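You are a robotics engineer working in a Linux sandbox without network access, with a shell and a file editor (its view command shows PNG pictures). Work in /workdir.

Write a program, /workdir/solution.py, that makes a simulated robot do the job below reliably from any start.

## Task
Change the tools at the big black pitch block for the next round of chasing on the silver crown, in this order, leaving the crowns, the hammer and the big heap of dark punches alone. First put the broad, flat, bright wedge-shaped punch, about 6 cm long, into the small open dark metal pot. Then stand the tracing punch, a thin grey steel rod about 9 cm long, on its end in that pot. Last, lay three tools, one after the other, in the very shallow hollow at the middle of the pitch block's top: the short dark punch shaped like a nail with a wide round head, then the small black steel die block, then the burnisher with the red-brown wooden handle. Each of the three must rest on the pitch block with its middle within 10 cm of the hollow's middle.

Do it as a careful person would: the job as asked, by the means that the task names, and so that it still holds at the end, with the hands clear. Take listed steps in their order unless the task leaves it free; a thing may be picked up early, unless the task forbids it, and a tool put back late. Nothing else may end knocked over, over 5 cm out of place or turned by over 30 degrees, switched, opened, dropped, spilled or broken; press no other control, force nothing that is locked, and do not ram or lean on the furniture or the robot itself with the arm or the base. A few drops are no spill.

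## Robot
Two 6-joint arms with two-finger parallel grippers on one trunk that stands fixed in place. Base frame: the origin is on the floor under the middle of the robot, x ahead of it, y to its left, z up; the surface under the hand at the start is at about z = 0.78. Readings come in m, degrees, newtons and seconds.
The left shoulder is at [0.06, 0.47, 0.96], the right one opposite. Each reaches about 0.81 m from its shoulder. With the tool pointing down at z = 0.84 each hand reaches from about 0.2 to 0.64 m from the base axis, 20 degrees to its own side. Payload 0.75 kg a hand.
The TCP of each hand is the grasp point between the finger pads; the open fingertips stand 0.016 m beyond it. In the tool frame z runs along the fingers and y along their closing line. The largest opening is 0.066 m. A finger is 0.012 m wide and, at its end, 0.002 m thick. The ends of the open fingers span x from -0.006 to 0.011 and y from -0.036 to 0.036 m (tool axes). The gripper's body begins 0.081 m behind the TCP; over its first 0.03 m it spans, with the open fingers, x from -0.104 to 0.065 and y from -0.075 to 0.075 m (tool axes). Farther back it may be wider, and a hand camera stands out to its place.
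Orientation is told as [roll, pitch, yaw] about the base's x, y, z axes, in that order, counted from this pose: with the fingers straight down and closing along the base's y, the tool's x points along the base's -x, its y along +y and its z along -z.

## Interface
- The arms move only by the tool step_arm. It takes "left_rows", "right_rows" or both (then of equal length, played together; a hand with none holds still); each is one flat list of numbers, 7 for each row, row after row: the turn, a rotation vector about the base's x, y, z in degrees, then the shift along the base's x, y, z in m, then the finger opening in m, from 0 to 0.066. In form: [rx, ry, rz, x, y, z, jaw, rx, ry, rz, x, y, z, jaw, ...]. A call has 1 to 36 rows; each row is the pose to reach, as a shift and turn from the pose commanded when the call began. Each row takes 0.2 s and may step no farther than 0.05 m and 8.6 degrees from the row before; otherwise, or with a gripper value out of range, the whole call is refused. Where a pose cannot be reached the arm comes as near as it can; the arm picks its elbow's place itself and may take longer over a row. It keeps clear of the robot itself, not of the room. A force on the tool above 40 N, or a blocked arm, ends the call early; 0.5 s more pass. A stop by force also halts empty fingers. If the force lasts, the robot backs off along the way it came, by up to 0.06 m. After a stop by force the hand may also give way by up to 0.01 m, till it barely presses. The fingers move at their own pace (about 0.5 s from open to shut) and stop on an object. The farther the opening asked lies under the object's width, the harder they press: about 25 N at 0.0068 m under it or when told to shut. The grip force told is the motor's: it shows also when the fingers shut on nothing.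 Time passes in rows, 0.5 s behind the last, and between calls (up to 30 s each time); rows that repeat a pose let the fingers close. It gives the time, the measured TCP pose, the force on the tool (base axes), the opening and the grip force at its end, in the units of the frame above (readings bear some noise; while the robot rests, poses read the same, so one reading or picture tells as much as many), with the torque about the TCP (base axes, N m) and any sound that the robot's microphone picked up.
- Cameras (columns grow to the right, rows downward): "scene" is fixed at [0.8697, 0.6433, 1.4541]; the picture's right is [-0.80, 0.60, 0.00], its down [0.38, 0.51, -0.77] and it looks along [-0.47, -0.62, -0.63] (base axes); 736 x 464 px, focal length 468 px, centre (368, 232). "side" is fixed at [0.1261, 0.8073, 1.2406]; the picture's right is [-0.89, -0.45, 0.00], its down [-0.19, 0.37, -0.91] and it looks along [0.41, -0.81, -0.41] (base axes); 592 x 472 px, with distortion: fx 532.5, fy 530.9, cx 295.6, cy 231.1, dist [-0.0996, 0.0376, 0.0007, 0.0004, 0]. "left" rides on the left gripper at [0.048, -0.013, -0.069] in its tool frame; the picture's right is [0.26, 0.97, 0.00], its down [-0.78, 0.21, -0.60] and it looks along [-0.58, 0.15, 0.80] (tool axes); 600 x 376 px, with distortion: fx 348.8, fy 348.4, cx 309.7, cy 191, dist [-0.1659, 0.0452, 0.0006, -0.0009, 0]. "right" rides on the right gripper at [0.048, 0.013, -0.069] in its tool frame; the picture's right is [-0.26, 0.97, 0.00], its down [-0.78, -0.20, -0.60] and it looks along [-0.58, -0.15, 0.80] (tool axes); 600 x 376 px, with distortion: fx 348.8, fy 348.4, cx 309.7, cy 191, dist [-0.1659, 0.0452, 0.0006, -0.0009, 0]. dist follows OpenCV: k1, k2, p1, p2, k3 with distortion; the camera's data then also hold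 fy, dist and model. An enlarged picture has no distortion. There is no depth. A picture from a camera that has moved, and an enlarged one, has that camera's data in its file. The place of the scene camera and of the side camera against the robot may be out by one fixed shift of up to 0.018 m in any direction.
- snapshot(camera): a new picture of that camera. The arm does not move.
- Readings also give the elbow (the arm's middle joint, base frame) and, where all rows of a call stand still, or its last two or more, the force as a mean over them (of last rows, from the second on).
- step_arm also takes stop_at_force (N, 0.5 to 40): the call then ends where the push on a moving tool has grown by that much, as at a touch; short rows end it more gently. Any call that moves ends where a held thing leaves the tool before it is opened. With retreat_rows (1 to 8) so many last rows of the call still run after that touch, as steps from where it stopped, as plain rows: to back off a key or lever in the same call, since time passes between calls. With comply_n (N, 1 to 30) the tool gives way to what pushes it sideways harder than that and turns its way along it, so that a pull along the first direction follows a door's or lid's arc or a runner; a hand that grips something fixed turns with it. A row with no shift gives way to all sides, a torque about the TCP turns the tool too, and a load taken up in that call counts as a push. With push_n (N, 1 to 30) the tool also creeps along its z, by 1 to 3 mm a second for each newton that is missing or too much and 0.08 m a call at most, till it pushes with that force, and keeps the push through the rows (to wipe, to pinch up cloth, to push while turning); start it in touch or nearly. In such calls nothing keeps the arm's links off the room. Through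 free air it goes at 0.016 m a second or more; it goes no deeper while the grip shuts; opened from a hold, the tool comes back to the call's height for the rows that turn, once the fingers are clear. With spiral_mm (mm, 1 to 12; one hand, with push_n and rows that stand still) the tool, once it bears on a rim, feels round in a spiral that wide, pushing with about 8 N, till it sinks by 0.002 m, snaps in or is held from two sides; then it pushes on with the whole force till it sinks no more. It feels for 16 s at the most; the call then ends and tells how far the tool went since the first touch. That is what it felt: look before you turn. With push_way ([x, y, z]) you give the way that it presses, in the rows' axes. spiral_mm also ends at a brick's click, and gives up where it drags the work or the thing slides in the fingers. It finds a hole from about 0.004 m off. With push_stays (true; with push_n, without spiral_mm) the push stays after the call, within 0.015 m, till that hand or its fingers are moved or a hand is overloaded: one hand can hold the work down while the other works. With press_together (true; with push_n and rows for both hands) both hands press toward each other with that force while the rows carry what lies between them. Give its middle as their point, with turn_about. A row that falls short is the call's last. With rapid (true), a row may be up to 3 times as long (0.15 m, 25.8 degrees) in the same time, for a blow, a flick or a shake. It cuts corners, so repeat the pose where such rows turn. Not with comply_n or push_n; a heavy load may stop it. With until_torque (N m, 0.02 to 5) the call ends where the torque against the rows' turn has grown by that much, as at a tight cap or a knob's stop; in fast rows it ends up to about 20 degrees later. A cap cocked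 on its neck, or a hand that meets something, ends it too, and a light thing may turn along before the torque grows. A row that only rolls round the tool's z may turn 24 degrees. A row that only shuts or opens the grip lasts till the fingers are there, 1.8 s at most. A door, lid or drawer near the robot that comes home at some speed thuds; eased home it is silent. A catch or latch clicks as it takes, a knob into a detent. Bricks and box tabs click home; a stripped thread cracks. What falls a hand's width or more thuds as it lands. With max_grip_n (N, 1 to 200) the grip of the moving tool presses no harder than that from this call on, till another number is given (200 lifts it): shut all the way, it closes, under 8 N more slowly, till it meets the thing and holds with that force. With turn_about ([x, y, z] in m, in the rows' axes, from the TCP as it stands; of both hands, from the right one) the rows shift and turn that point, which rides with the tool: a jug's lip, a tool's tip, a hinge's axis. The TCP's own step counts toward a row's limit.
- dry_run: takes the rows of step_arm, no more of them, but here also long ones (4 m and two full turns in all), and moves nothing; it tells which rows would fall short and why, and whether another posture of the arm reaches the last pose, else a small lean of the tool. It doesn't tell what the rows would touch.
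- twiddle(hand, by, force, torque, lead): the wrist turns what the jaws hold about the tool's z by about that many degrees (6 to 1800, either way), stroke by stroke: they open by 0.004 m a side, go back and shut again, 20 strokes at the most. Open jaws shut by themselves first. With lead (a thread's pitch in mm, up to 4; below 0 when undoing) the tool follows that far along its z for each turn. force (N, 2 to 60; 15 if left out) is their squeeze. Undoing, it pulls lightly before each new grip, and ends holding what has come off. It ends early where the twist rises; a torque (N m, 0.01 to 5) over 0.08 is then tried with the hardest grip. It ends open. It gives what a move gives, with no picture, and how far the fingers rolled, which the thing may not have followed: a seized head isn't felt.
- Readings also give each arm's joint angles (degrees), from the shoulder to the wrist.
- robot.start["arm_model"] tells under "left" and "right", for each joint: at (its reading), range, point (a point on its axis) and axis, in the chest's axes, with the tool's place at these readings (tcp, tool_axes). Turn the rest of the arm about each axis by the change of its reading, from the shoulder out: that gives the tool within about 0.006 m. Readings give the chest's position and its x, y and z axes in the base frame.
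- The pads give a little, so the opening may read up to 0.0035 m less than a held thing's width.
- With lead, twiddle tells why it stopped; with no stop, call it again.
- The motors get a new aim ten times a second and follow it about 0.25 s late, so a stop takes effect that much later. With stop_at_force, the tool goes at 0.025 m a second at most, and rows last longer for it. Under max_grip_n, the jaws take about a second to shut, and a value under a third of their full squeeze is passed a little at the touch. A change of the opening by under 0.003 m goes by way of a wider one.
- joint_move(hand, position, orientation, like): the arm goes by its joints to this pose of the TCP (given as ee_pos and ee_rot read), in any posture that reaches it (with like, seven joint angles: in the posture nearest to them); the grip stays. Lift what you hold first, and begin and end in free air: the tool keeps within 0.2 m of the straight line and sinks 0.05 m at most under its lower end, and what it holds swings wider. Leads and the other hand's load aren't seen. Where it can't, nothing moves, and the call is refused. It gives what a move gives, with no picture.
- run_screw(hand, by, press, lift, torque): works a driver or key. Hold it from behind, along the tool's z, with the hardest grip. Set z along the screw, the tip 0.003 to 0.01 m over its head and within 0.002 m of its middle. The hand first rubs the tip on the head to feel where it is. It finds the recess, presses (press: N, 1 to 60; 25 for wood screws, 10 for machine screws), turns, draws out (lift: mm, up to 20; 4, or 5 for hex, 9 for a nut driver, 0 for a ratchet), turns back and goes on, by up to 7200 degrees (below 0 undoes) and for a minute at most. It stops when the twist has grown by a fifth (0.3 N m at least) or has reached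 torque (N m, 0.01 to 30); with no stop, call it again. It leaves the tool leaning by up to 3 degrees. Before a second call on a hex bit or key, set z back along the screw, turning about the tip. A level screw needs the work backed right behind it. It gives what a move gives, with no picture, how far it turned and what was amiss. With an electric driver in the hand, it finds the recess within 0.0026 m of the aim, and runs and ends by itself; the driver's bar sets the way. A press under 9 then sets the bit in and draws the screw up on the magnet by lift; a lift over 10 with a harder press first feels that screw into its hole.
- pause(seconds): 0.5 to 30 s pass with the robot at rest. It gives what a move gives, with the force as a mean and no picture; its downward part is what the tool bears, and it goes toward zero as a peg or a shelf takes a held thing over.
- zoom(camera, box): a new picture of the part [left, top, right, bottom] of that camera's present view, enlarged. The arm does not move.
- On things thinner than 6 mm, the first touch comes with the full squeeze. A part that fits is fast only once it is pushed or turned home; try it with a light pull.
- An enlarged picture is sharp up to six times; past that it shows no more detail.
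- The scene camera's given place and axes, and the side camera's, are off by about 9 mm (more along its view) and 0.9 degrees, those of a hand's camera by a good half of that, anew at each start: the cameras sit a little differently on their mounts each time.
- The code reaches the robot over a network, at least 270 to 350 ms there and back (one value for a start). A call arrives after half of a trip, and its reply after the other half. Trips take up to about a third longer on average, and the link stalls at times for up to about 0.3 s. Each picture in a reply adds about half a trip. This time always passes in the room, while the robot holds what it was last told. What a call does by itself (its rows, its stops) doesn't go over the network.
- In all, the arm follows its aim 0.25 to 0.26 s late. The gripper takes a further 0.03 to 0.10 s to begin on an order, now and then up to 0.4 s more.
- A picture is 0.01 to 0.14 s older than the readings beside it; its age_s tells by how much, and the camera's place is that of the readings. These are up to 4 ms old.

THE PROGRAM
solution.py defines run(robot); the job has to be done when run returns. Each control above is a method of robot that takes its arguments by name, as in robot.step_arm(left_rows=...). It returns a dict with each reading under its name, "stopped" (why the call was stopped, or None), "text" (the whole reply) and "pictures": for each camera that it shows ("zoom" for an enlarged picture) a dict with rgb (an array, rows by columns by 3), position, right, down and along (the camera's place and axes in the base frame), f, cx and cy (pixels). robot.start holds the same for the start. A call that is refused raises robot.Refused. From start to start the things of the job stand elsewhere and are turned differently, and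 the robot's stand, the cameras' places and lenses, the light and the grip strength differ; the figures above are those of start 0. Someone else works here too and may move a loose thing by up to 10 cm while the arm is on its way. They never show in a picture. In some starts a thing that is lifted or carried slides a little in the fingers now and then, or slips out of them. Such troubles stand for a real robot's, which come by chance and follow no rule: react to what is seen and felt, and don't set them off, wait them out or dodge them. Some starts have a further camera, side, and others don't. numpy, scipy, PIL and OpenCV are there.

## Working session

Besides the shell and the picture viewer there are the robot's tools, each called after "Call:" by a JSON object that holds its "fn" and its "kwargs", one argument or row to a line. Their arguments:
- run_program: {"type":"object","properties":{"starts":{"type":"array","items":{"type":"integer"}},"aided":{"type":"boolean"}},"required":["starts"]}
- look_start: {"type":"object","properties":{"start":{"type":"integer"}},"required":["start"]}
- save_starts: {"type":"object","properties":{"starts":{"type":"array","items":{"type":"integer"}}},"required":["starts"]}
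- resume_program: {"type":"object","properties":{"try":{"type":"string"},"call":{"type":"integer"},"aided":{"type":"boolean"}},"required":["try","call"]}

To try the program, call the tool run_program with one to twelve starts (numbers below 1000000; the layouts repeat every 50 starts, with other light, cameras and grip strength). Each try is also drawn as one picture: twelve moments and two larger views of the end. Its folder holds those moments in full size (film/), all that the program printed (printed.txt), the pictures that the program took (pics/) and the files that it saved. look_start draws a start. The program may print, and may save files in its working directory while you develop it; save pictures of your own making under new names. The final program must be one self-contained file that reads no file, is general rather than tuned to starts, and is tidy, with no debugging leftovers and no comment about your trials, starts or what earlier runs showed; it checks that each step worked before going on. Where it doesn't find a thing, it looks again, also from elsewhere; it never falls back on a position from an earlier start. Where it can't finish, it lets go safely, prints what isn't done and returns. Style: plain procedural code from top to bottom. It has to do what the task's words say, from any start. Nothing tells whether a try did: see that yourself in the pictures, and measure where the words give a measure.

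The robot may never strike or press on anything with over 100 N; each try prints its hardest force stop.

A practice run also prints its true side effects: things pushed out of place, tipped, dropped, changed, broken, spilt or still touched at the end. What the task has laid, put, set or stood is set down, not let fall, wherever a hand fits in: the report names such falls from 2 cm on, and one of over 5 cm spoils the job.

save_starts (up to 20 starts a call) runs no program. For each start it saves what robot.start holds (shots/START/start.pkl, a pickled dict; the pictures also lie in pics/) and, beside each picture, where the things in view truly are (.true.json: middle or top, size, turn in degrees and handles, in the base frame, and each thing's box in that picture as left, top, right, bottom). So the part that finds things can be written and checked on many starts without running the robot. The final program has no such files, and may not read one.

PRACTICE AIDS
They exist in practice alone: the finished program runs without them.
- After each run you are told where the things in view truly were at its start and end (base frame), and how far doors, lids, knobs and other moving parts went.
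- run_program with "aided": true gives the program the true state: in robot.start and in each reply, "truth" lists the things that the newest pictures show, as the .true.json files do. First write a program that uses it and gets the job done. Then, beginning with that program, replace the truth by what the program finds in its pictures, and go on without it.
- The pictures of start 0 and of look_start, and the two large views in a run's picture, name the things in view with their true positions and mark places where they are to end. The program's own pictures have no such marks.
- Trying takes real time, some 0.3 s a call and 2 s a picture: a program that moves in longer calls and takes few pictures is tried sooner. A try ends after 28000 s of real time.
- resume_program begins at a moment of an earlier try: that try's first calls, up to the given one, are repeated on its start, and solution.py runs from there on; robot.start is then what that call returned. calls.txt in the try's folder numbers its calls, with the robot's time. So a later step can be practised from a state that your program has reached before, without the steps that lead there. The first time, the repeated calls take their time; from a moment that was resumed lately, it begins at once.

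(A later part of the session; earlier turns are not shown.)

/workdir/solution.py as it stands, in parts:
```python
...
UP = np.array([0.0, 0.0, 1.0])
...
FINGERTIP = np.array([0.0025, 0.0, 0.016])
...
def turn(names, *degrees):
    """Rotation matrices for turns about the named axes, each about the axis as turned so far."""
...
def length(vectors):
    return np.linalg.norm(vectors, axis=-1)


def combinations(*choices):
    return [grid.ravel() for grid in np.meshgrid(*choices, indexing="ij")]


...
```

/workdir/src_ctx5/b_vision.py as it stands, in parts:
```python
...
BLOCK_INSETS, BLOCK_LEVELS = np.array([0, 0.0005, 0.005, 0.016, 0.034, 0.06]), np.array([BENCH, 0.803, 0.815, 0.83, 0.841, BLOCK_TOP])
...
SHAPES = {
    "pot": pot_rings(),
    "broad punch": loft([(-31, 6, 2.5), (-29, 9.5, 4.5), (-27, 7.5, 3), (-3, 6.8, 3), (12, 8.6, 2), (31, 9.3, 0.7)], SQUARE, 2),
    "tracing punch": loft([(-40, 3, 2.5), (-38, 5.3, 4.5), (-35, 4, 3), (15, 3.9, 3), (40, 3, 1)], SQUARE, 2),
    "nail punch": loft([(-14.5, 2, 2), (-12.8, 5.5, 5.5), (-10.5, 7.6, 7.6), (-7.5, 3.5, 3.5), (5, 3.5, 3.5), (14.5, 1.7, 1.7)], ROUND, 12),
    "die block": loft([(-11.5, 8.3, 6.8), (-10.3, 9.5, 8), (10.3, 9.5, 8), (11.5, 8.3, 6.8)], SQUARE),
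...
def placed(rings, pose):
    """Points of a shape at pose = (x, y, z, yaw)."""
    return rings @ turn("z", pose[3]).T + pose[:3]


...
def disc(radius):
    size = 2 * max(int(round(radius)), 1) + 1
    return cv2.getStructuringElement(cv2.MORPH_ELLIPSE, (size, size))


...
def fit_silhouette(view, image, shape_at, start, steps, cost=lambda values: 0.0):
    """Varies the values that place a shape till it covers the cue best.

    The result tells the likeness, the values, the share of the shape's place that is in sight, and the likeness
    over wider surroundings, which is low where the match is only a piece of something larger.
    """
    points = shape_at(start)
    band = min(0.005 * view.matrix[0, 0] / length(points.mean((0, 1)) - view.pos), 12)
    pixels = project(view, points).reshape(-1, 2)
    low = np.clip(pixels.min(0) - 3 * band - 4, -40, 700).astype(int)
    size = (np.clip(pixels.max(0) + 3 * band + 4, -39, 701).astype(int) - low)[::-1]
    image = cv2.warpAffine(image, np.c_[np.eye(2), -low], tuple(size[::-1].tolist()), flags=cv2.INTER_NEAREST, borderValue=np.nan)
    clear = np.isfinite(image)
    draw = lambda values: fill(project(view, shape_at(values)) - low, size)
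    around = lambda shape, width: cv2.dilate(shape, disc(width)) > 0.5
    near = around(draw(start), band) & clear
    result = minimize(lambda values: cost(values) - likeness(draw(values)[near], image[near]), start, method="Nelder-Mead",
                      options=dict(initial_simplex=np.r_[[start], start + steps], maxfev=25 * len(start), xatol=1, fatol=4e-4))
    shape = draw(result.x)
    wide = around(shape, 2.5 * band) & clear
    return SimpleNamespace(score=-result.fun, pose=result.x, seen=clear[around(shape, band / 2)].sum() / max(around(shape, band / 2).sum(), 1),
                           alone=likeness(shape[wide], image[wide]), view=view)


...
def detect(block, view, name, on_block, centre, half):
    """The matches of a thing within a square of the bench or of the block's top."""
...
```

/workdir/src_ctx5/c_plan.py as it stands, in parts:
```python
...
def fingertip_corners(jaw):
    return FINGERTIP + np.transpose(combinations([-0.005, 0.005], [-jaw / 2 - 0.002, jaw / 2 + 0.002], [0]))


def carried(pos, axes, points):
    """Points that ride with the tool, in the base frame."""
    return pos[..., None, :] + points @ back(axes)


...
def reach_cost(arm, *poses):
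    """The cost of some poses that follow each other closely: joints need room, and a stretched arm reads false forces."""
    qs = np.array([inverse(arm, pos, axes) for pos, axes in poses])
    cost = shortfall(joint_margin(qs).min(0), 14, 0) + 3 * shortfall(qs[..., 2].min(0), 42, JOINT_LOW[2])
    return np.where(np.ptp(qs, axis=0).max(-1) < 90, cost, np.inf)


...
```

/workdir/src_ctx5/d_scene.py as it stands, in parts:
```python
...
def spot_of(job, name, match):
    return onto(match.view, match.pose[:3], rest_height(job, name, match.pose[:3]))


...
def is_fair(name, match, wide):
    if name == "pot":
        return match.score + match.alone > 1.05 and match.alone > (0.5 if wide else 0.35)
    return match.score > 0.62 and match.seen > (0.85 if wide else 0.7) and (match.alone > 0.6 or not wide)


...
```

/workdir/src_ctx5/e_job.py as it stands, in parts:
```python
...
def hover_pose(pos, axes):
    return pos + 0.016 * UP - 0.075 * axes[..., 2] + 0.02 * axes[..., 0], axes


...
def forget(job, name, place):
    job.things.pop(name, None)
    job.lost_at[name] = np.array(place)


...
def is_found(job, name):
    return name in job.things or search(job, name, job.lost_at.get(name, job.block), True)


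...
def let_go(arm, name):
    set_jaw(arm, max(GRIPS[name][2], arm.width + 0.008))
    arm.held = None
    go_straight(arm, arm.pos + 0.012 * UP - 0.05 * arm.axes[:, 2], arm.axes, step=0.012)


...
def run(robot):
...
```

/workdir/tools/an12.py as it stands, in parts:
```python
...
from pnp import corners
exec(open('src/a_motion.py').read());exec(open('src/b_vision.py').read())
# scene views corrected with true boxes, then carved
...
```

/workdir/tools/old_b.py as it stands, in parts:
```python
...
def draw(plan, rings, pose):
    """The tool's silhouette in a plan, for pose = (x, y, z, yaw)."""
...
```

```bash
cd /workdir && sed -n 420,800p solution.py
```

```text
        yaws, best = np.where(score > best, yaw, yaws), np.maximum(score, best)
    peaks = np.argwhere((best == ndimage.maximum_filter(best, int(0.8 * np.ptp(rings[..., 0]) / cell))) & (best > 0.35))
    peaks = sorted(map(tuple, peaks), key=lambda peak: -best[peak])[:count]
    return [[np.r_[grid[peak] - turn("z", yaw) @ offset, yaw] for yaw in (yaws[peak], yaws[peak] + 180)] for peak in peaks]


def fit_lying(view, image, rings, starts):
    """Fits a lying shape from the better of some starting poses."""
    z = starts[0][2]

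    def refine(pose):
        steps = np.array([[0.002, 0, 0, 0], [0, 0.002, 0, 0], [*(pose[:3] - view.pos) * 0.03, 0], [0, 0, 0, 0.25 / np.ptp(rings[..., 0])]])
        return fit_silhouette(view, image, lambda p: placed(rings, p), pose, steps, lambda p: (max(abs(p[2] - z) - 0.014, 0) / 0.03) ** 2)

    return refine(max(map(refine, starts), key=lambda match: match.score).pose)


def fit_rim(view, middle):
    """Fits the inner edge of the pot's rim. Returns the share of it that was found, and its middle."""
    spokes = turn("z", np.arange(0, 360, 4))[:, :, 0]
    light = cv2.GaussianBlur(np.log(view.rgb.mean(-1) + 10), (0, 0), 0.6)
    z = middle[2]
    for reach in (0.006, 0.004, 0.003):
        points = middle + spokes[:, None] * (POT_RADIUS + np.arange(-reach, reach, 0.0002))[:, None]
        rise = ndimage.gaussian_filter1d(sample(view, light, points), 1.5, axis=1, order=1, mode="nearest")
        first = np.argmax((rise > 0.55 * rise.max(1, keepdims=True)) & (rise >= np.roll(rise, -1, 1)), 1)
        seen = (sample(view, view.clear, points).min(1) > 0.99) & (rise.max(1) > 0.012)
        if seen.sum() < 15:
            return 0.0, middle
        edge = points[np.arange(len(spokes)), first][seen]
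        misses = lambda m: length(onto(view, edge, m[2]) - m[:2]) - POT_RADIUS
        middle = least_squares(lambda m: np.r_[misses(m), (m[2] - z) * 0.02], middle, loss="cauchy", f_scale=0.0004).x
    return np.sum(np.abs(misses(middle)) < 0.0009) / len(spokes), middle


def detect(block, view, name, on_block, centre, half):
    """The matches of a thing within a square of the bench or of the block's top."""
    rings, wide = SHAPES[name], half > 0.08
    z = (BLOCK_TOP if on_block else BENCH) - rings[..., 2].min()
    grid = level_grid(centre, half + 0.6 * np.ptp(rings[..., 0]), z, 0.002 if wide else 0.0012)
    image = np.where(bare(block, view, on_block), cue(view, name, on_block), np.float32("nan"))
    matches = []
    for starts in likely_poses(view, image, rings, grid, 4 if wide else 2):
        if name == "die block":
            starts[1][3] -= 90
        match = fit_lying(view, image, rings, starts[:1] if name == "pot" else starts)
        if name == "broad punch" and 0.45 < match.score < 0.75:
            on_edge = fit_lying(view, image, rings[..., [0, 2, 1]], starts)
            match = on_edge if on_edge.score > max(match.score, 0.75) else match
        if name == "pot":
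            rims = [fit_rim(view, middle) for middle in (match.pose[:3], starts[0][:3], np.r_[centre[:2], z])]
            match.alone, match.pose[:3] = max(rims, key=lambda rim: rim[0])
        matches.append(match)
    return matches


def find_fingertips(arm, views):
    """Places the camera against the fingertips, which are the pixels that stay dark in all of the open hand's views."""
    grey = np.max([view.rgb.mean(-1) for view in views], 0)
    pixels = np.stack(np.indices(grey.shape)[::-1], -1).reshape(-1, 1, 2).astype(np.float32)
    flat = cv2.undistortPoints(pixels, views[0].matrix, views[0].dist).reshape(grey.shape + (2,))
    sight = np.dstack([flat, np.ones_like(grey)]) @ arm.camera_axes.T
    sight /= sight[..., 2:]
    labels, _ = ndimage.label(grey < 0.55 * np.percentile(grey, 85))
    tips = []
    for side, corner in ((-1, labels[-100:, :100]), (1, labels[-100:, -100:])):
        finger = sight[labels == np.bincount(corner.ravel(), minlength=2)[1:].argmax() + 1]
        tips.append(finger[np.argmax(finger[:, 0] - 0.5 * side * finger[:, 1])])
    found = FINGERTIP + (0.005, 0, 0) - np.mean(tips, 0) * views[0].jaw / max(tips[1][1] - tips[0][1], 0.01)
    if length(found - arm.camera_told) < 0.014:
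        arm.camera_pos = found
    for view in views:
        correct_view(view)


def find_block(views, block=None):
    """Fits the block's outline to the dark parts of the views. Returns the middle of its hollow and its yaw as a pose."""
    darks = [np.tanh((0.55 - lightness(view)) * 8) for view in views]
    if block is None:
        grid, around = level_grid((0.55, 0), 0.6, 0.81, 0.006), level_grid((0, 0), 0.363, 0.81, 0.006)
        weights = [sample(view, view.clear, grid) / length(grid - view.pos) ** 4 for view in views]
        plan = sum(sample(view, dark, grid) * w for view, dark, w in zip(views, darks, weights)) / (sum(weights) + 2)
        matches = []
        for yaw in range(0, 360, 6):
            inside = inside_block(np.array([0, 0, 0, yaw]), around)
            score = cv2.filter2D(plan, -1, np.sign(inside) * (np.abs(inside) < 0.03), borderType=cv2.BORDER_CONSTANT)
            matches.append((score.max(), *grid.reshape(-1, 3)[score.argmax(), :2], 0, yaw))
        block = np.array(max(matches)[1:])
    rings = block_rings()
    for band in (12, 6):
        draw = lambda view, pose: fill(project(view, placed(rings, pose)) / 2, np.array(view.clear.shape) // 2)
        edges = [(cv2.morphologyEx(draw(view, block), cv2.MORPH_GRADIENT, disc(band)) > 0.5) & (view.clear[::2, ::2] > 0) for view in views]
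        misfit = lambda p: -sum(draw(view, np.insert(p, 2, 0))[edge] @ dark[::2, ::2][edge] for view, edge, dark in zip(views, edges, darks))
        start = np.delete(block, 2)
        block = np.insert(minimize(misfit, start, method="Nelder-Mead", options=dict(
            initial_simplex=np.r_[[start], start + np.diag([0.006, 0.006, 2])], maxfev=60)).x, 2, 0)
    return block


def find_specks(block, views):
    """Points of the small bright things that lie in and around the hollow."""
    grid = level_grid(block, 0.1, HOLLOW, 0.001)
    shine = [cv2.dilate(cv2.morphologyEx(sample(view, np.log(view.rgb[..., :2].mean(-1) + 20), grid), cv2.MORPH_TOPHAT, disc(5)), disc(3))
             for view in views]
    shine = np.ma.masked_array(shine, [sample(view, view.clear, grid) < 0.99 for view in views])
    return grid[(np.ma.median(shine, 0).filled(0) > 0.58) & in_hollow(block, grid)][::8]


# ---------------------------------------------------------------- room for the hand

HAND_BODY = np.transpose(combinations([-0.104, -0.05, 0.01, 0.065], [-0.075, -0.025, 0.025, 0.075], [-0.081, -0.15]))
HAND_BODY = np.r_[HAND_BODY, [[0.052, 0, -0.06]]]


def fingertip_corners(jaw):
    return FINGERTIP + np.transpose(combinations([-0.005, 0.005], [-jaw / 2 - 0.002, jaw / 2 + 0.002], [0]))


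def carried(pos, axes, points):
    """Points that ride with the tool, in the base frame."""
    return pos[..., None, :] + points @ back(axes)


def held_points(held):
    return held.pos + surface_points(held.name) @ held.axes.T


def hand_points(arm):
    """The outermost points of a hand and its load, in the tool frame."""
    return np.r_[HAND_BODY, fingertip_corners(JAW_OPEN), held_points(arm.held) if arm.held else np.zeros((0, 3))]


def surface_points(name):
    rings = SHAPES[name]
    if name == "burnisher":
        rings = np.r_[rings, [rings[-1] * (0, 0.2, 0.2) + (0.078, 0, -0.005)]]
    steps = [np.linspace(a, b, int(length(a[0] - b[0]) / 0.008) + 2) for a, b in zip(rings[:-1, ::2], rings[1:, ::2])]
    return np.concatenate(steps).reshape(-1, 3)


def headroom(job, points):
    """How far the lowest of some points stays above the block, the pot with its punches, and flat things on the bench."""
    if job.block is None:
        return points[..., 2].min(-1) - 0.87
    roof = np.where(inside_block(job.block, points) > -0.012, 0.859, 0.802)
    if "pot" in job.things:
        roof = np.where(length(points[..., :2] - job.things["pot"].pose[:2]) < 0.055, 0.865, roof)
    return (points[..., 2] - roof).min(-1)


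def obstacles(job, near, but):
    """Points on the block's sides and on the loose things around a place."""
    angles = np.arange(0, 360, 2.0)
    radii = np.interp(angles, np.linspace(0, 360, len(BLOCK_RADII)), BLOCK_RADII)[:, None] - BLOCK_INSETS[:4]
    clouds = [placed(turn("z", angles)[:, None, :, 0] * radii[..., None] + BLOCK_LEVELS[:4, None] * UP, job.block).reshape(-1, 3), job.specks]
    clouds += [placed(surface_points(name), thing.pose) for name, thing in job.things.items() if name != but]
    clouds += [job.things["pot"].pose[:3] + stance.points for stance in job.potted.values()]
    points = np.concatenate(clouds)
    return points[length(points - near) < 0.2]


def hand_gap(pos, axes, jaw, points):
    """How far the fingers and the hand's body stay from obstacle points."""
    x, y, z = np.moveaxis((points - pos[..., None, :]) @ axes, -1, 0)
    behind = FINGERTIP[2] - z
    outside = lambda *sides: length(np.maximum(np.stack(sides, -1), 0)) + np.minimum(np.max(sides, 0), 0)
    fingers = outside(-behind, np.abs(x - FINGERTIP[0]) - 0.005 - 0.25 * behind, np.abs(y) - jaw / 2 - 0.002 - 0.45 * behind, behind - 0.1)
    body = outside(z + 0.081, x - 0.065, -0.104 - x, np.abs(y) - 0.075, -0.25 - z)
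    return np.minimum(fingers, body - 0.005).min(-1, initial=1.0)


def shortfall(value, wanted, least):
    """A cost that is nil from the wanted value up, 1 at the least one, and endless below it."""
    return np.where(value < least, np.inf, (np.maximum(wanted - value, 0) / (wanted - least)) ** 2)


def reach_cost(arm, *poses):
    """The cost of some poses that follow each other closely: joints need room, and a stretched arm reads false forces."""
    qs = np.array([inverse(arm, pos, axes) for pos, axes in poses])
    cost = shortfall(joint_margin(qs).min(0), 14, 0) + 3 * shortfall(qs[..., 2].min(0), 42, JOINT_LOW[2])
    return np.where(np.ptp(qs, axis=0).max(-1) < 90, cost, np.inf)


def hand_cost(job, pos, axes, jaw, points):
    return (3 * shortfall(hand_gap(pos, axes, jaw, points), 0.018, 0.002)
            + shortfall(headroom(job, carried(pos, axes, HAND_BODY)), 0.02, 0.002))


def cheapest(costs, count):
    order = np.argsort(costs)[:count]
    return order[np.isfinite(costs[order])]


def travel(job, arm, pos, axes, jaw=None):
    """Goes up, across and down to a pose, as high as the hand and its load need."""
    points, share = hand_points(arm), np.linspace(0, 1, 31)[:, None]

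    def upright(at, at_axes):
        lift = np.clip(0.88 - carried(at, at_axes, points)[:, 2].min(), 0, 0.11)
        return np.clip(inverse(arm, at + share[::5] * lift * UP, at_axes), JOINT_LOW - 4, JOINT_HIGH + 4)

    rise, sink = upright(arm.pos, arm.axes), upright(pos, axes)[::-1]
    for bump in range(0, 33, 2):
        across = rise[-1] + share * (sink[0] - rise[-1]) + np.sin(np.pi * share) * [0, bump, 0, 0, 0, 0]
        room = headroom(job, carried(*forward(arm, across), points))
        if room.min() >= min(room[0], room[-1], 0.025) - 0.003:
            break
    return follow(arm, np.r_[rise[1:], across[1:], sink[1:]], jaw, 0.025 if arm.held else 0.04)


def park(job, arm):
    """Takes an arm to its own side, clear of the bench and of the other arm."""
    pos = arm.shoulder + (0.27, -0.03 * arm.side, 0.08)
    if length(arm.pos - pos) > 0.03:
        travel(job, arm, pos, tool_axes(0, 10))


def free_way(job, arm):
    park(job, job.arms[arm is job.arms[0]])


def facing(arm, target, distance, axes, loaded):
    """The TCP from which the camera sees a target between the open fingers, or clear above loaded ones."""
    sight = (-0.28, 0.07 * arm.side, 0.96) if loaded else (-0.45, 0.12 * arm.side, 0.885)
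    return target - axes @ (distance * np.array(sight) + arm.camera_pos)


def viewpoint(job, arm, target, distance, roll=None):
    """The cost and the pose of the best place from which the hand's camera looks steeply at a target."""
    outward = np.degrees(np.arctan2(*(target - arm.shoulder)[1::-1]))
    heading, tilt, rolls = combinations(outward + np.arange(-60, 61, 20), np.arange(-20, 56, 7.5), np.arange(-160, 181, 20))
    axes = tool_axes(heading, tilt, rolls)
    pos = facing(arm, target, distance, axes, arm.held)
    q, steepness = inverse(arm, pos, axes), (pos + axes @ arm.camera_pos - target)[:, 2] / distance
    cost = (5 * (1 - steepness) + np.abs(q - arm.q).max(-1) / 150 + shortfall(joint_margin(q), 12, 0)
            + shortfall(headroom(job, carried(pos, axes, hand_points(arm))), 0.04, 0.02)
            + shortfall(length(pos[:, :2]), 0.33, 0.27) + (0 if roll is None else np.abs(q[:, 5] - roll) / 25))
    best = np.argmin(cost)
    return cost[best], pos[best], axes[best]


def look_at(job, arm, target, distance, roll=None):
    """Takes a view of a target, from farther off where there is no room. Returns None if it is out of reach."""
    for farther in (0, 0.06, 0.14):
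        cost, pos, axes = viewpoint(job, arm, np.array(target), distance + farther, roll)
        if np.isfinite(cost):
            free_way(job, arm)
            travel(job, arm, pos, axes, None if arm.held else JAW_OPEN)
            return take_view(arm)
    return None


# ---------------------------------------------------------------- where things are

ERROR_SPREAD = np.array([1.2, 0.8, 0.9, 2.5, 1.6, 2.2, 0.5, 0.5, 0.5, 1.0, 0.7, 1.5])
STEEL_TOOLS = ("broad punch", "tracing punch", "nail punch", "die block")
# What looks like a steel tool but lies farther than this from its last place belongs to the heap.
FARTHEST_STRAY = 0.55
CLOSE_LOOK = {"pot": 0.2, "broad punch": 0.19, "tracing punch": 0.19, "nail punch": 0.19, "die block": 0.19, "burnisher": 0.25}


def rest_height(job, name, point):
    return float(ground(job.block, point)) - SHAPES[name][..., 2].min()


def off_sight(view, seen, point):
    """How far a point lies from the line of sight through a seen one."""
    return length(np.cross(point[:3] - view.pos, seen[:3] - view.pos)) / length(seen[:3] - view.pos)


def note(job, name, match, gate):
    """Adds a sighting to a thing's record; a thing that is not where it was gets a new record."""
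    thing, view, pose = job.things.get(name), match.view, match.pose
    if thing is None or not thing.sightings or off_sight(view, pose, thing.pose) > gate:
        z = rest_height(job, name, pose[:3])
        thing = job.things[name] = SimpleNamespace(name=name, pose=np.r_[onto(view, pose[:3], z), z, pose[3]], sightings=[])
        job.records.append(thing)
    thing.sightings.append(SimpleNamespace(view=view, score=match.score, place=(pose[:3] - view.pos) @ view.axes,
                                           way=turn("z", pose[3])[:, 0] @ view.axes))


def calibrate(job):
    """Finds the errors of the arms, and the places of the things, with which all lines of sight meet."""
    seen = [[(i, s) for i, thing in enumerate(job.records) for s in thing.sightings if s.view.arm is arm] for arm in job.arms]
    seen = [(np.array([i for i, _ in pairs], int), np.reshape([s.view.told for _, s in pairs], (-1, 6)),
             np.reshape([s.place for _, s in pairs], (-1, 3))) for pairs in seen]
    heights = np.array([rest_height(job, thing.name, thing.pose[:3]) for thing in job.records])
    height_doubts = np.array([0.0008 if ground(job.block, thing.pose[:3]) == BENCH else 0.005 for thing in job.records])
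    range_doubts = np.array([0.012 if thing.name == "pot" else 0.07 for thing in job.records])
    usual = np.array([[-20, 70, 95, 0, 65, 0], [0, 50, 70, 0, 45, 0], [20, 70, 95, 0, 65, 0]])

    def misfit(values):
        places = values[24:].reshape(-1, 3) / 1000
        terms = [(places[:, 2] - heights) / height_doubts]
        for arm, errors, (index, told, local) in zip(job.arms, values[:24].reshape(2, 12), seen):
            pos, axes = camera_pose(arm, told, errors)
            expected, distance = turned(back(axes), places[index] - pos), length(local)[:, None]
            terms += [(expected[:, :2] * local[:, 2:] / expected[:, 2:] - local[:, :2]) / (0.0005 + 0.003 * distance),
                      (length(expected) / distance[:, 0] - 1) / range_doubts[index], errors / ERROR_SPREAD,
                      (forward(arm, usual + errors[:6])[0] - forward(arm, usual)[0]) / 0.007]
        return np.concatenate([term.ravel() for term in terms])

    values = np.concatenate([arm.errors for arm in job.arms] + [thing.pose[:3] * 1000 for thing in job.records])
    for loss in ("soft_l1", "cauchy"):
        values = least_squares(misfit, values, loss=loss, f_scale=2.0, ftol=1e-3, max_nfev=20).x
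    for arm, errors in zip(job.arms, values[:24].reshape(2, 12)):
        arm.errors = errors
        correct_arm(arm)
    for thing, place in zip(job.records, values[24:].reshape(-1, 3) / 1000):
        settle_pose(thing, place)


def settle_pose(thing, place):
    """Sets a thing on its newest line of sight, with its tip the way that most sightings say."""
    ways = []
    for sighting in thing.sightings:
        pos, axes = camera_pose(sighting.view.arm, sighting.view.told, sighting.view.arm.errors)
        ways.append(axes @ sighting.way * sighting.score ** 4 / length(sighting.place))
    sight = axes @ sighting.place / length(sighting.place)
    way = ways[-1] * np.sign(np.sum(ways, 0) @ ways[-1])
    thing.pose = np.r_[pos + sight * (sight @ (place - pos)), np.degrees(np.arctan2(way[1], way[0]))]


def spot_of(job, name, match):
    return onto(match.view, match.pose[:3], rest_height(job, name, match.pose[:3]))


def seek(job, view, name, centre, half):
    """The fair matches of a thing in a view around a place, on the bench or on the block, the best first."""
    if view is None:
        return []
    inside = -np.inf if job.block is None or name == "pot" else inside_block(job.block, np.asarray(centre))
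    grounds = [on_block for on_block in (False, True) if (inside if on_block else -inside) > -half]
    matches = [match for on_block in grounds for match in detect(job.block, view, name, on_block, centre, half)]
    return sorted((match for match in matches if is_fair(name, match, half > 0.08)), key=lambda match: -match.score)


def is_fair(name, match, wide):
    if name == "pot":
        return match.score + match.alone > 1.05 and match.alone > (0.5 if wide else 0.35)
    return match.score > 0.62 and match.seen > (0.85 if wide else 0.7) and (match.alone > 0.6 or not wide)


def is_sure(job, name, match):
    """Whether a close match is good enough to show a thing at a new place."""
    return (match.alone > 0.6 if name == "pot" else match.score > 0.7) and not is_another(job, name, match)


def is_another(job, name, match):
    """Whether a match lies on another thing, or another of the steel tools fits it better."""
    if name not in STEEL_TOOLS:
        return False
    middle = match.pose[:3]
    for other, thing in job.things.items():
        if other not in STEEL_TOOLS and min(off_sight(match.view, middle, p) for p in placed(surface_points(other), thing.pose)) < 0.008:
            return True
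    rivals = [rival for other in STEEL_TOOLS if other != name and other not in job.potted
              for rival in seek(job, match.view, other, spot_of(job, name, match), 0.015)]
    return any(rival.score > match.score and off_sight(match.view, middle, rival.pose) < 0.025 for rival in rivals)


def survey(job):
    """Looks over the bench with both hands, calibrates them on what they see, and finds the block and the tools."""
    over_bench, over_block = [], []
    for arm in job.arms[::-1]:
        spots = [(0.44, 0.1, 0), (0.64, 0.1, 0), (0.55, 0.08, 80), (0.48, 0.1, 150), (0.64, 0.1, -80), (0.5, 0.08, -150)]
        views = [look_at(job, arm, (x, arm.shoulder[1] - y * arm.side, BENCH), 0.34, roll * arm.side) for x, y, roll in spots]
        views = [view for view in views if view]
        find_fingertips(arm, views)
        over_bench += views
        spots = [(0.5, 0.04, 0.42, -150), (0.48, 0.05, 0.3, -60), (0.5, 0.0, 0.36, 20)]
        over_block += filter(None, [look_at(job, arm, (x, y * arm.side, BLOCK_TOP), far, roll * arm.side) for x, y, far, roll in spots])
    for names, on_block, views in ((("burnisher", "pot"), False, over_bench), (("nail punch", "die block"), False, over_bench),
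                                   (("broad punch", "tracing punch"), True, over_block)):
        for name in names:
            first_sightings(job, name, on_block, views)
        if job.records:
            calibrate(job)
        for view in over_bench + over_block:
            correct_view(view)
        job.block = find_block(over_bench + over_block, job.block)
```

```bash
cd /workdir && sed -n 800,1185p solution.py
```

```text
        job.block = find_block(over_bench + over_block, job.block)
    job.specks = find_specks(job.block, over_block)


def first_sightings(job, name, on_block, views):
    """Takes the place at which the most views agree on a thing."""
    matches = [match for view in views for match in
               detect(job.block, view, name, on_block, (0.55, 0 if on_block else view.arm.shoulder[1] * 0.85), 0.27) if is_fair(name, match, True)]
    matches.sort(key=lambda match: -match.score)
    spots = [spot_of(job, name, match) for match in matches]
    groups = [{id(match.view): match for match, at in zip(matches[::-1], spots[::-1]) if length(at - spot) < 0.045} for spot in spots]
    groups = [sorted(group.values(), key=lambda match: -match.score) for group in groups]
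    for group in sorted(groups, key=lambda group: -sum((match.score * match.alone) ** 4 for match in group)):
        if not is_another(job, name, group[0]):
            for match in group:
                note(job, name, match, np.inf)
            return


def see(job, view, name):
    """Finds a thing in a view close to its last place and brings its pose up to date. Returns whether it was there."""
    place = job.things[name].pose
    for match in sorted(seek(job, view, name, place, 0.025), key=lambda match: off_sight(view, match.pose, place) > 0.008):
        if off_sight(view, match.pose, place) < 0.008 or is_sure(job, name, match):
            note(job, name, match, 0.01)
            calibrate(job)
            return True
    return False


def arm_for(job, place):
    return min(job.arms, key=lambda arm: length(arm.shoulder[:2] - place[:2]))


def search(job, name, last_place, all_over):
    """Looks for a thing around its last place and then, if asked, all over. Returns whether a close look confirmed it."""
    spots = job.block[:2] + np.transpose(combinations([-0.16, 0, 0.16], [-0.5, -0.34, -0.11, 0.11, 0.34, 0.48]))
    spots = spots[np.argsort(length(spots - last_place[:2]))] if all_over else []
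    doubted = np.zeros((0, 2))
    for count, spot in enumerate([last_place[:2], last_place[:2], *spots]):
        arm = arm_for(job, spot)
        view = look_at(job, arm, np.r_[spot, ground(job.block, spot)], 0.3, (-120, 0)[count % 2] * arm.side)
        for match in seek(job, view, name, spot, 0.2)[:3]:
            place = spot_of(job, name, match)
            doubts = np.sum(length(doubted - place) < 0.015)
            if doubts > 1 or (name in STEEL_TOOLS and length(place - last_place[:2]) > FARTHEST_STRAY) or is_another(job, name, match):
                continue
            close = look_at(job, arm_for(job, place), np.r_[place, match.pose[2]], CLOSE_LOOK[name] + 0.03 * doubts, (None, 60)[doubts])
            for second in seek(job, close, name, place, 0.025)[:1]:
                if is_sure(job, name, second):
                    note(job, name, second, 0)
                    calibrate(job)
                    return True
            doubted = np.r_[doubted, [place]]
    return False


def head_shows(job, view, head):
    """Whether the bright head of a punch shows against the pot's dark inside, close to a point."""
    if not see(job, view, "pot"):
        return False
    pot = job.things["pot"].pose[:3]
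    grid = level_grid(pot, POT_RADIUS, pot[2], 0.001)
    mouth = length(grid - pot) < POT_RADIUS - 0.0015
    light = sample(view, np.log(view.rgb.mean(-1) + 10), grid)
    shine = light - cv2.morphologyEx(np.where(mouth, light, light[mouth].min()), cv2.MORPH_OPEN, disc(7))
    return np.sum(shine[mouth & (length(grid[..., :2] - onto(view, head, pot[2])) < 0.012)] > 0.3) > 15


def misses_pot(job, view):
    """Whether the bench's warm colour shows beside the held punch, where the pot's grey mouth should be."""
    arm, size = view.arm, view.clear.shape
    mouth = fill(project(view, job.things["pot"].pose[:3] + 0.7 * SHAPES["pot"][[0, 0]]), size)
    punch = fill(project(view, carried(arm.pos, arm.axes, arm.held.pos + SHAPES[arm.held.name] @ arm.held.axes.T)), size)
    light, warmth = lightness(view), np.log((view.rgb[..., 0] + 8) / (view.rgb[..., 2] + 8))
    bench = (light > 0.4) & (warmth > 0.8 * np.median(warmth[light >= np.percentile(light, 85)]))
    return np.sum((mouth > cv2.dilate(punch, disc(15))) & bench) > 1500


# ---------------------------------------------------------------- choosing grips and places

# Where along a tool it is gripped, how wide the jaws come for it, and how wide they part to let it go.
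GRIPS = {"broad punch": (-0.020, 0.034, 0.026), "tracing punch": (-0.022, 0.026, 0.024), "nail punch": (0.001, 0.028, 0.023),
         "die block": (0.0, 0.04, 0.032), "burnisher": (-0.02, 0.036, 0.027)}
# How far from the pot's middle a punch's foot is set, and by how many degrees it then leans toward the wall.
STANCES = {"broad punch": (0.008, 10), "tracing punch": (0.0202, 8)}
# How far from the hollow's middle, toward the arm that brings it, a tool is best laid; the one that rolls gets the middle.
BERTHS = {"nail punch": 0.0, "die block": 0.05, "burnisher": 0.04}


def grip_pose(thing, axes, jaw):
    """The TCP that has the fingertips on the ground on both sides of a lying thing's grip."""
    grip = placed(np.array([GRIPS[thing.name][0], 0, 0]), thing.pose)
    tip_z = thing.pose[2] + SHAPES[thing.name][..., 2].min() - carried(np.zeros(3), axes, fingertip_corners(jaw) - FINGERTIP)[..., 2].min(-1)
    depth = ((tip_z - grip[2]) / axes[..., 2, 2])[..., None]
    return grip + axes[..., 2] * depth - axes @ FINGERTIP


def hover_pose(pos, axes):
    return pos + 0.016 * UP - 0.075 * axes[..., 2] + 0.02 * axes[..., 0], axes


def hold_of(thing, pos, axes):
    """A thing's pose in the tool frame, once the closing fingers have centred and squared it."""
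    lying = axes.T @ turn("z", thing.pose[3])
    side = np.abs(lying[1, :2]).argmax()
    squared = Rotation.align_vectors([[0, np.sign(lying[1, side]), 0]], [lying[:, side]])[0].as_matrix() @ lying
    grip = np.array([GRIPS[thing.name][0], 0, 0])
    return SimpleNamespace(name=thing.name, axes=squared, pos=(placed(grip, thing.pose) - pos) @ axes * (1, 0, 1) - squared @ grip)


def plan_pick(job, name, plan_put):
    """The arm and the tool axes for picking a thing up so that it can be put down well, or None."""
    thing, jaw = job.things[name], GRIPS[name][1]
    quarter, skew, side, tilt, roll = combinations(range(0, 360, 90 if name == "die block" else 180), [-20, 0, 20] if name == "nail punch" else [0],
                                                   [-20, -10, 0, 10, 20], range(0, 52, 6), [0, 180])
    axes = turn("zxyz", thing.pose[3] + quarter + skew, side, -tilt, roll) @ TOOL_DOWN
    pos = grip_pose(thing, axes, jaw)
    points = obstacles(job, thing.pose[:3], name)
    plans = []
    for arm in job.arms:
        costs = (skew / 15) ** 2 + (side / 8) ** 2 + (tilt / 60) ** 2 + 0.2 * (quarter % 180 > 0) + reach_cost(arm, (pos, axes), hover_pose(pos, axes))
        some = cheapest(costs, 250)
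        costs = costs[some] + hand_cost(job, pos[some], axes[some], jaw, points)
        for i in cheapest(costs, 60):
            if plans and costs[i] > min(plan.cost for plan in plans):
                break
            put = plan_put(job, arm, hold_of(thing, pos[some[i]], axes[some[i]]))
            if put:
                plans.append(SimpleNamespace(cost=costs[i] + put.cost, arm=arm, axes=axes[some[i]]))
    return min(plans, key=lambda plan: plan.cost, default=None)


def pot_view_pose(job, arm, axes):
    return facing(arm, job.things["pot"].pose[:3], 0.23, axes, True), axes


def plan_standing(job, arm, held):
    """The pose that stands a held punch on its tip in the pot, leaning toward a free part of the wall, or None."""
    pot, (foot, lean) = job.things["pot"].pose[:3], STANCES[held.name]
    way, spin = combinations(range(0, 360, 10), [-20, 0, 20, 160, 180, 200])
    standing = turn("zyx", way, 90 + lean, spin)
    tip = SHAPES[held.name][-1].mean(0)
    axes = standing @ (held.axes @ turn("y", np.degrees(np.arctan2(-tip[2], tip[0])))).T
    feet = pot - POT_DEPTH * UP + foot * turn("z", way)[:, :, 0]
    pos = feet - axes @ (held.pos + held.axes @ tip)
    costs = (reach_cost(arm, (pos, axes), (pos + 0.065 * UP, axes), pot_view_pose(job, arm, axes))
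             + 2 * np.sin(np.radians(spin)) ** 2 + np.where((axes[:, 2, 0] > 0) & (axes[:, 2, 2] < -0.4), 0, 3))
    for other in job.potted.values():
        costs += 8 * shortfall(np.abs((way - other.way + 180) % 360 - 180), 180, 80)
    some = cheapest(costs, 60)
    costs = costs[some] + hand_cost(job, pos[some], axes[some], GRIPS[held.name][2], obstacles(job, pot, held.name))
    return next((SimpleNamespace(cost=costs[i], pos=pos[some[i]], axes=axes[some[i]], way=way[some[i]]) for i in cheapest(costs, 1)), None)


def plan_laying(job, arm, held):
    """The pose that lays a held tool on a free spot of the hollow, a punch for the pot with its head toward the arm, or None."""
    across, along, yaw, pitch = combinations(np.arange(-0.03, 0.031, 0.01), np.arange(-0.06, 0.071, 0.01), range(0, 360, 15),
                                             [-14, 0, 14] if held.name in ("nail punch", "die block") else [0])
    axes = turn("z", yaw) @ held.axes.T @ turn("y", pitch)
    spots = placed(np.c_[across, along, np.full(len(yaw), HOLLOW)], job.block)
    own, jaw = held_points(held), GRIPS[held.name][2]
    pos = spots - axes @ held.pos
    pos[:, 2] = HOLLOW - (axes[:, 2] @ np.r_[own, fingertip_corners(0.015)].T).min(1)
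    wanted = job.block[:2] + (0, arm.side * BERTHS.get(held.name, 0))
    costs = (length(spots[:, :2] - wanted) / 0.05) ** 2 + (across / 0.05) ** 2 + (pitch / 16) ** 2 + reach_cost(arm, (pos, axes), (pos + 0.04 * UP, axes))
    if held.name in STANCES:
        outward = job.block[:3] - arm_for(job, job.things["pot"].pose).shoulder * (1, 1, 0)
        costs += 20 * (1 - turn("z", yaw)[:, :, 0] @ outward / length(outward))
    points = obstacles(job, spots[0], held.name)
    points = points[inside_block(job.block, points) > 0.03]
    some = cheapest(costs, 500)
    gaps = cKDTree(np.r_[points[:, :2], [[9, 9]]]).query(carried(pos[some], axes[some], own[::3])[..., :2])[0].min(1)
    costs = costs[some] + 4 * shortfall(gaps, 0.028, 0.005)
    some, costs = some[cheapest(costs, 60)], costs[cheapest(costs, 60)]
    costs = costs + hand_cost(job, pos[some], axes[some], jaw, points)
    return next((SimpleNamespace(cost=costs[i], pos=pos[some[i]], axes=axes[some[i]]) for i in cheapest(costs, 1)), None)


# ---------------------------------------------------------------- picking up and putting down

def forget(job, name, place):
    job.things.pop(name, None)
    job.lost_at[name] = np.array(place)


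def still_holds(job, arm):
    """Whether the load is still between the fingers; notes where it was lost if it is not."""
    if arm.held and arm.width < 0.0015:
        print("The %s slipped out of the fingers." % arm.held.name)
        forget(job, arm.held.name, arm.pos + arm.axes @ arm.held.pos)
        arm.held = None
    return arm.held is not None


def is_found(job, name):
    return name in job.things or search(job, name, job.lost_at.get(name, job.block), True)


def pick_up(job, name, plan_put):
    """Finds a tool and lifts it. Returns the arm that holds it, or None."""
    for attempt in range(8):
        if not is_found(job, name):
            return None
        plan, place = plan_pick(job, name, plan_put), job.things[name].pose[:3]
        arm = plan.arm if plan else arm_for(job, place)
        if not see(job, look_at(job, arm, place, CLOSE_LOOK[name]), name):
            forget(job, name, place)
            continue
        plan = plan_pick(job, name, plan_put)
        if plan is None:
            return None
        if plan.arm is arm and grasp(job, arm, name, plan.axes, attempt % 2 == 0):
            return arm
    return None


def lies_still(job, view, name):
    """Whether a thing shows where it was; only a steep view is fit to refine its pose."""
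    place = job.things[name].pose[:3]
    for match in seek(job, view, name, place, 0.025):
        steep = view.pos[2] - place[2] > 0.7 * length(view.pos - place)
        if off_sight(view, match.pose, place) < (0.007 if steep else 0.012):
            if steep:
                note(job, name, match, np.inf)
                calibrate(job)
            return True
    return False


def grasp(job, arm, name, axes, wary):
    """Hovers, makes sure if wary that the thing still lies there, and grips it with the fingertips on the ground."""
    jaw = GRIPS[name][1]
    if not travel(job, arm, *hover_pose(grip_pose(job.things[name], axes, jaw), axes), JAW_OPEN):
        return False
    if not lies_still(job, take_view(arm), name) and wary:
        return False
    thing = job.things[name]
    pos = grip_pose(thing, axes, jaw)
    if go_straight(arm, pos + 0.032 * UP, axes, jaw) and feel_down(arm, pos, axes, 0.012, 0.018):
        held = hold_of(thing, arm.pos, arm.axes)
        set_jaw(arm, 0.0)
        if arm.width > 0.0025:
            arm.held, job.taken_from = held, (pos, axes)
            forget(job, name, thing.pose)
            go_straight(arm, arm.pos + 0.04 * UP, axes, step=0.012)
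            if still_holds(job, arm):
                return True
    set_jaw(arm, jaw)
    go_straight(arm, *hover_pose(pos, axes))
    return False


def carry(job, arm, pos, axes, straight=False):
    """Moves a held thing to a pose. Returns whether it got there."""
    for _ in range(3):
        arrived = go_straight(arm, pos, axes, step=0.015) if straight else travel(job, arm, pos, axes)
        if not arrived:
            set_jaw(arm, 0.0)
        if not still_holds(job, arm) or arrived:
            return arm.held is not None
    return False


def let_go(arm, name):
    set_jaw(arm, max(GRIPS[name][2], arm.width + 0.008))
    arm.held = None
    go_straight(arm, arm.pos + 0.012 * UP - 0.05 * arm.axes[:, 2], arm.axes, step=0.012)


def set_down(job, arm, pos, axes, anyway=False):
    """Lays the held tool down at a pose by touch, or if need be anyway. Returns whether it was let go there."""
    held = arm.held
    touched = carry(job, arm, pos + 0.05 * UP, axes) and feel_down(arm, pos, axes, 0.024, 0.02)
    if not (still_holds(job, arm) and (touched or anyway)):
        return False
    way = arm.axes @ held.axes[:, 0]
    job.things[held.name] = SimpleNamespace(name=held.name, sightings=[],
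                                            pose=np.r_[arm.pos + arm.axes @ held.pos, np.degrees(np.arctan2(way[1], way[0]))])
    let_go(arm, held.name)
    return True


# ---------------------------------------------------------------- the job

def bring_to_pot(job, arm):
    """Carries the held punch near the pot and sights the pot from there. Returns the plan for standing it, or None."""
    for _ in range(5):
        planned, plan = job.things["pot"].pose[:3], plan_standing(job, arm, arm.held)
        if plan is None or not carry(job, arm, *pot_view_pose(job, arm, plan.axes)):
            return None
        if see(job, take_view(arm), "pot"):
            shift = job.things["pot"].pose[:3] - planned
            if length(shift) < 0.012:
                plan.pos = plan.pos + shift
                return plan
        elif not (search(job, "pot", planned, True) and still_holds(job, arm)):
            return None
    return None


def put_in_pot(job, arm):
    """Stands the held punch in the pot. Returns whether it is there afterwards."""
    held = arm.held
    for wary in (True, False):
        plan = bring_to_pot(job, arm)
        if plan is None:
            return False
        entry = plan.pos + 0.068 * UP - 0.01 * turn("z", plan.way)[:, 0]
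        touched = carry(job, arm, entry, plan.axes, True) and feel_down(arm, plan.pos, plan.axes, 0.015, 0.018)
        if not still_holds(job, arm) or (touched and not (wary and misses_pot(job, take_view(arm)))):
            points = carried(arm.pos, arm.axes, held_points(held))
            job.potted[held.name] = SimpleNamespace(way=plan.way, points=points - job.things["pot"].pose[:3])
            let_go(arm, held.name)
            go_straight(arm, *pot_view_pose(job, arm, plan.axes), JAW_OPEN)
            return stands_in_pot(job, arm, held.name, points[:4].mean(0))
        go_straight(arm, plan.pos + 0.068 * UP, plan.axes)
    return False


def stands_in_pot(job, arm, name, head):
    """Looks for the head of a punch that was let go in the pot. Returns False if the punch is found to lie outside it."""
    pot = job.things["pot"].pose[:3]
    if head_shows(job, take_view(arm), head) or head_shows(job, look_at(job, arm, pot, CLOSE_LOOK["pot"]), head):
        return True
    if search(job, name, pot, False):
        del job.potted[name]
        return False
    print("The %s was let go in the pot, but cannot be made out there." % name)
    return True


def rests_in_hollow(job, name):
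    """Looks for a tool that was set down in the hollow. Returns False if it is found to lie outside it."""
    place = job.things[name].pose[:3]
    if not (see(job, look_at(job, arm_for(job, place), place, CLOSE_LOOK[name]), name) or search(job, name, place, False)):
        print("The %s was set down in the hollow, but cannot be made out there." % name)
    return length(job.things[name].pose[:2] - job.block[:2]) < 0.093


def lay_in_hollow(job, arm):
    """Lays the held tool in the hollow. Returns whether it rests there afterwards."""
    name = arm.held.name
    for _ in range(2):
        plan = arm.held and plan_laying(job, arm, arm.held)
        if plan and set_down(job, arm, plan.pos, plan.axes):
            return rests_in_hollow(job, name)
    return False


STEPS = {"broad punch": (plan_standing, put_in_pot), "tracing punch": (plan_standing, put_in_pot),
         "nail punch": (plan_laying, lay_in_hollow), "die block": (plan_laying, lay_in_hollow), "burnisher": (plan_laying, lay_in_hollow)}


def do_step(job, name):
    """Brings one tool to its place, anew where that went wrong. Returns whether it is there; the hands end empty."""
    plan_put, put = STEPS[name]
    for _ in range(5):
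        if name in STANCES and not is_found(job, "pot"):
            return False
        arm = pick_up(job, name, plan_put)
        if arm and put(job, arm):
            return True
        if not arm and name in STANCES and name in job.things:
            # A punch that lies so that no grip can stand it up is first laid where there is room.
            arm = pick_up(job, name, plan_laying)
            if arm:
                lay_in_hollow(job, arm)
        if not arm:
            return False
        if arm.held:
            set_down(job, arm, *job.taken_from, anyway=True)
    return False


def run(robot):
    job = SimpleNamespace(arms=[make_arm(robot, "left"), make_arm(robot, "right")], block=None, things={}, records=[], potted={},
                          lost_at={}, taken_from=None, specks=np.zeros((0, 3)))
    survey(job)
    to_do = list(STEPS)
    while to_do and do_step(job, to_do[0]):
        to_do.pop(0)
    to_do = to_do or [name for name in list(BERTHS)[:-1] if not (rests_in_hollow(job, name) or do_step(job, name))]
    for arm in job.arms:
        park(job, arm)
    print("Not done: " + ", ".join(to_do) if to_do else "All tools are changed.")
```

```bash
cd /workdir && python - <<'EOF'
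import re
def sub(path, old, new):
    s = open(path).read()
    assert s.count(old) == 1, (path, old, s.count(old))
    open(path, 'w').write(s.replace(old, new))

sub('src/b_vision.py',
'''    wide = around(shape, 2.5 * band) & clear
    return SimpleNamespace(score=-result.fun, pose=result.x, seen=clear[around(shape, band / 2)].sum() / max(around(shape, band / 2).sum(), 1),
''',
'''    tight, wide = around(shape, band / 2), around(shape, 2.5 * band) & clear
    return SimpleNamespace(score=-result.fun, pose=result.x, seen=clear[tight].sum() / max(tight.sum(), 1),
''')
sub('src/b_vision.py',
'''        edges = [(cv2.morphologyEx(draw(view, block), cv2.MORPH_GRADIENT, disc(band)) > 0.5) & (view.clear[::2, ::2] > 0) for view in views]
        misfit = lambda p: -sum(draw(view, np.insert(p, 2, 0))[edge] @ dark[::2, ::2][edge] for view, edge, dark in zip(views, edges, darks))
''',
'''        edges = [(cv2.morphologyEx(draw(view, block), cv2.MORPH_GRADIENT, disc(band)) > 0.5) & (view.clear[::2, ::2] > 0)
                 for view in views]
        misfit = lambda p: -sum(draw(view, np.insert(p, 2, 0))[edge] @ dark[::2, ::2][edge]
                                for view, edge, dark in zip(views, edges, darks))
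''')
sub('src/c_plan.py',
'''    clouds = [placed(turn("z", angles)[:, None, :, 0] * radii[..., None] + BLOCK_LEVELS[:4, None] * UP, job.block).reshape(-1, 3), job.specks]
''',
'''    sides = turn("z", angles)[:, None, :, 0] * radii[..., None] + BLOCK_LEVELS[:4, None] * UP
    clouds = [placed(sides, job.block).reshape(-1, 3), job.specks]
''')
sub('src/d_scene.py',
'''    matches = [match for view in views for match in
               detect(job.block, view, name, on_block, (0.55, 0 if on_block else view.arm.shoulder[1] * 0.85), 0.27) if is_fair(name, match, True)]
    matches.sort(key=lambda match: -match.score)
''',
'''    matches = [match for view in views
               for match in detect(job.block, view, name, on_block, (0.55, 0 if on_block else view.arm.shoulder[1] * 0.85), 0.27)]
    matches = sorted((match for match in matches if is_fair(name, match, True)), key=lambda match: -match.score)
''')
sub('src/d_scene.py', '''def is_fair(name, match, wide):
''', '''def is_fair(name, match, wide):
    """Whether a match is worth following up; one from a wide search has to be better."""
''')
sub('src/d_scene.py', '''def spot_of(job, name, match):
''', '''def spot_of(job, name, match):
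    """Where a match lies on the bench or the block, seen from above."""
''')
sub('src/e_job.py',
'''    tip_z = thing.pose[2] + SHAPES[thing.name][..., 2].min() - carried(np.zeros(3), axes, fingertip_corners(jaw) - FINGERTIP)[..., 2].min(-1)
''',
'''    lowest_corner = carried(np.zeros(3), axes, fingertip_corners(jaw) - FINGERTIP)[..., 2].min(-1)
    tip_z = thing.pose[2] + SHAPES[thing.name][..., 2].min() - lowest_corner
''')
sub('src/e_job.py',
'''    quarter, skew, side, tilt, roll = combinations(range(0, 360, 90 if name == "die block" else 180), [-20, 0, 20] if name == "nail punch" else [0],
                                                   [-20, -10, 0, 10, 20], range(0, 52, 6), [0, 180])
''',
'''    quarters, skews = range(0, 360, 90 if name == "die block" else 180), [-20, 0, 20] if name == "nail punch" else [0]
    quarter, skew, side, tilt, roll = combinations(quarters, skews, [-20, -10, 0, 10, 20], range(0, 52, 6), [0, 180])
''')
sub('src/e_job.py',
'''        costs = (skew / 15) ** 2 + (side / 8) ** 2 + (tilt / 60) ** 2 + 0.2 * (quarter % 180 > 0) + reach_cost(arm, (pos, axes), hover_pose(pos, axes))
''',
'''        costs = ((skew / 15) ** 2 + (side / 8) ** 2 + (tilt / 60) ** 2 + 0.2 * (quarter % 180 > 0)
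                 + reach_cost(arm, (pos, axes), hover_pose(pos, axes)))
''')
sub('src/e_job.py',
'''    costs = (length(spots[:, :2] - wanted) / 0.05) ** 2 + (across / 0.05) ** 2 + (pitch / 16) ** 2 + reach_cost(arm, (pos, axes), (pos + 0.04 * UP, axes))
''',
'''    costs = ((length(spots[:, :2] - wanted) / 0.05) ** 2 + (across / 0.05) ** 2 + (pitch / 16) ** 2
             + reach_cost(arm, (pos, axes), (pos + 0.04 * UP, axes)))
''')
sub('src/e_job.py', '''def forget(job, name, place):
''', '''def forget(job, name, place):
    """Marks a thing's place as unknown; a search for it begins where it last was."""
''')
sub('src/e_job.py', '''def is_found(job, name):
''', '''def is_found(job, name):
    """Whether a thing's place is known, after a search if need be."""
''')
sub('src/e_job.py', '''def let_go(arm, name):
''', '''def let_go(arm, name):
    """Parts the fingers a little and draws them back along themselves."""
''')
sub('src/e_job.py', '''def run(robot):
''', '''def run(robot):
    """Surveys the bench, does the steps in their order, makes sure the laid tools stayed, and clears the hands."""
''')
EOF
tools/build.sh && awk 'length>140{print FILENAME": "FNR": "length}' solution.py; cp -r src src_ctx6; grep -n -i -E "start [0-9]|trial|earlier|debug|truth|pickle|open\(" solution.py
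```

```text
1197 solution.py
```

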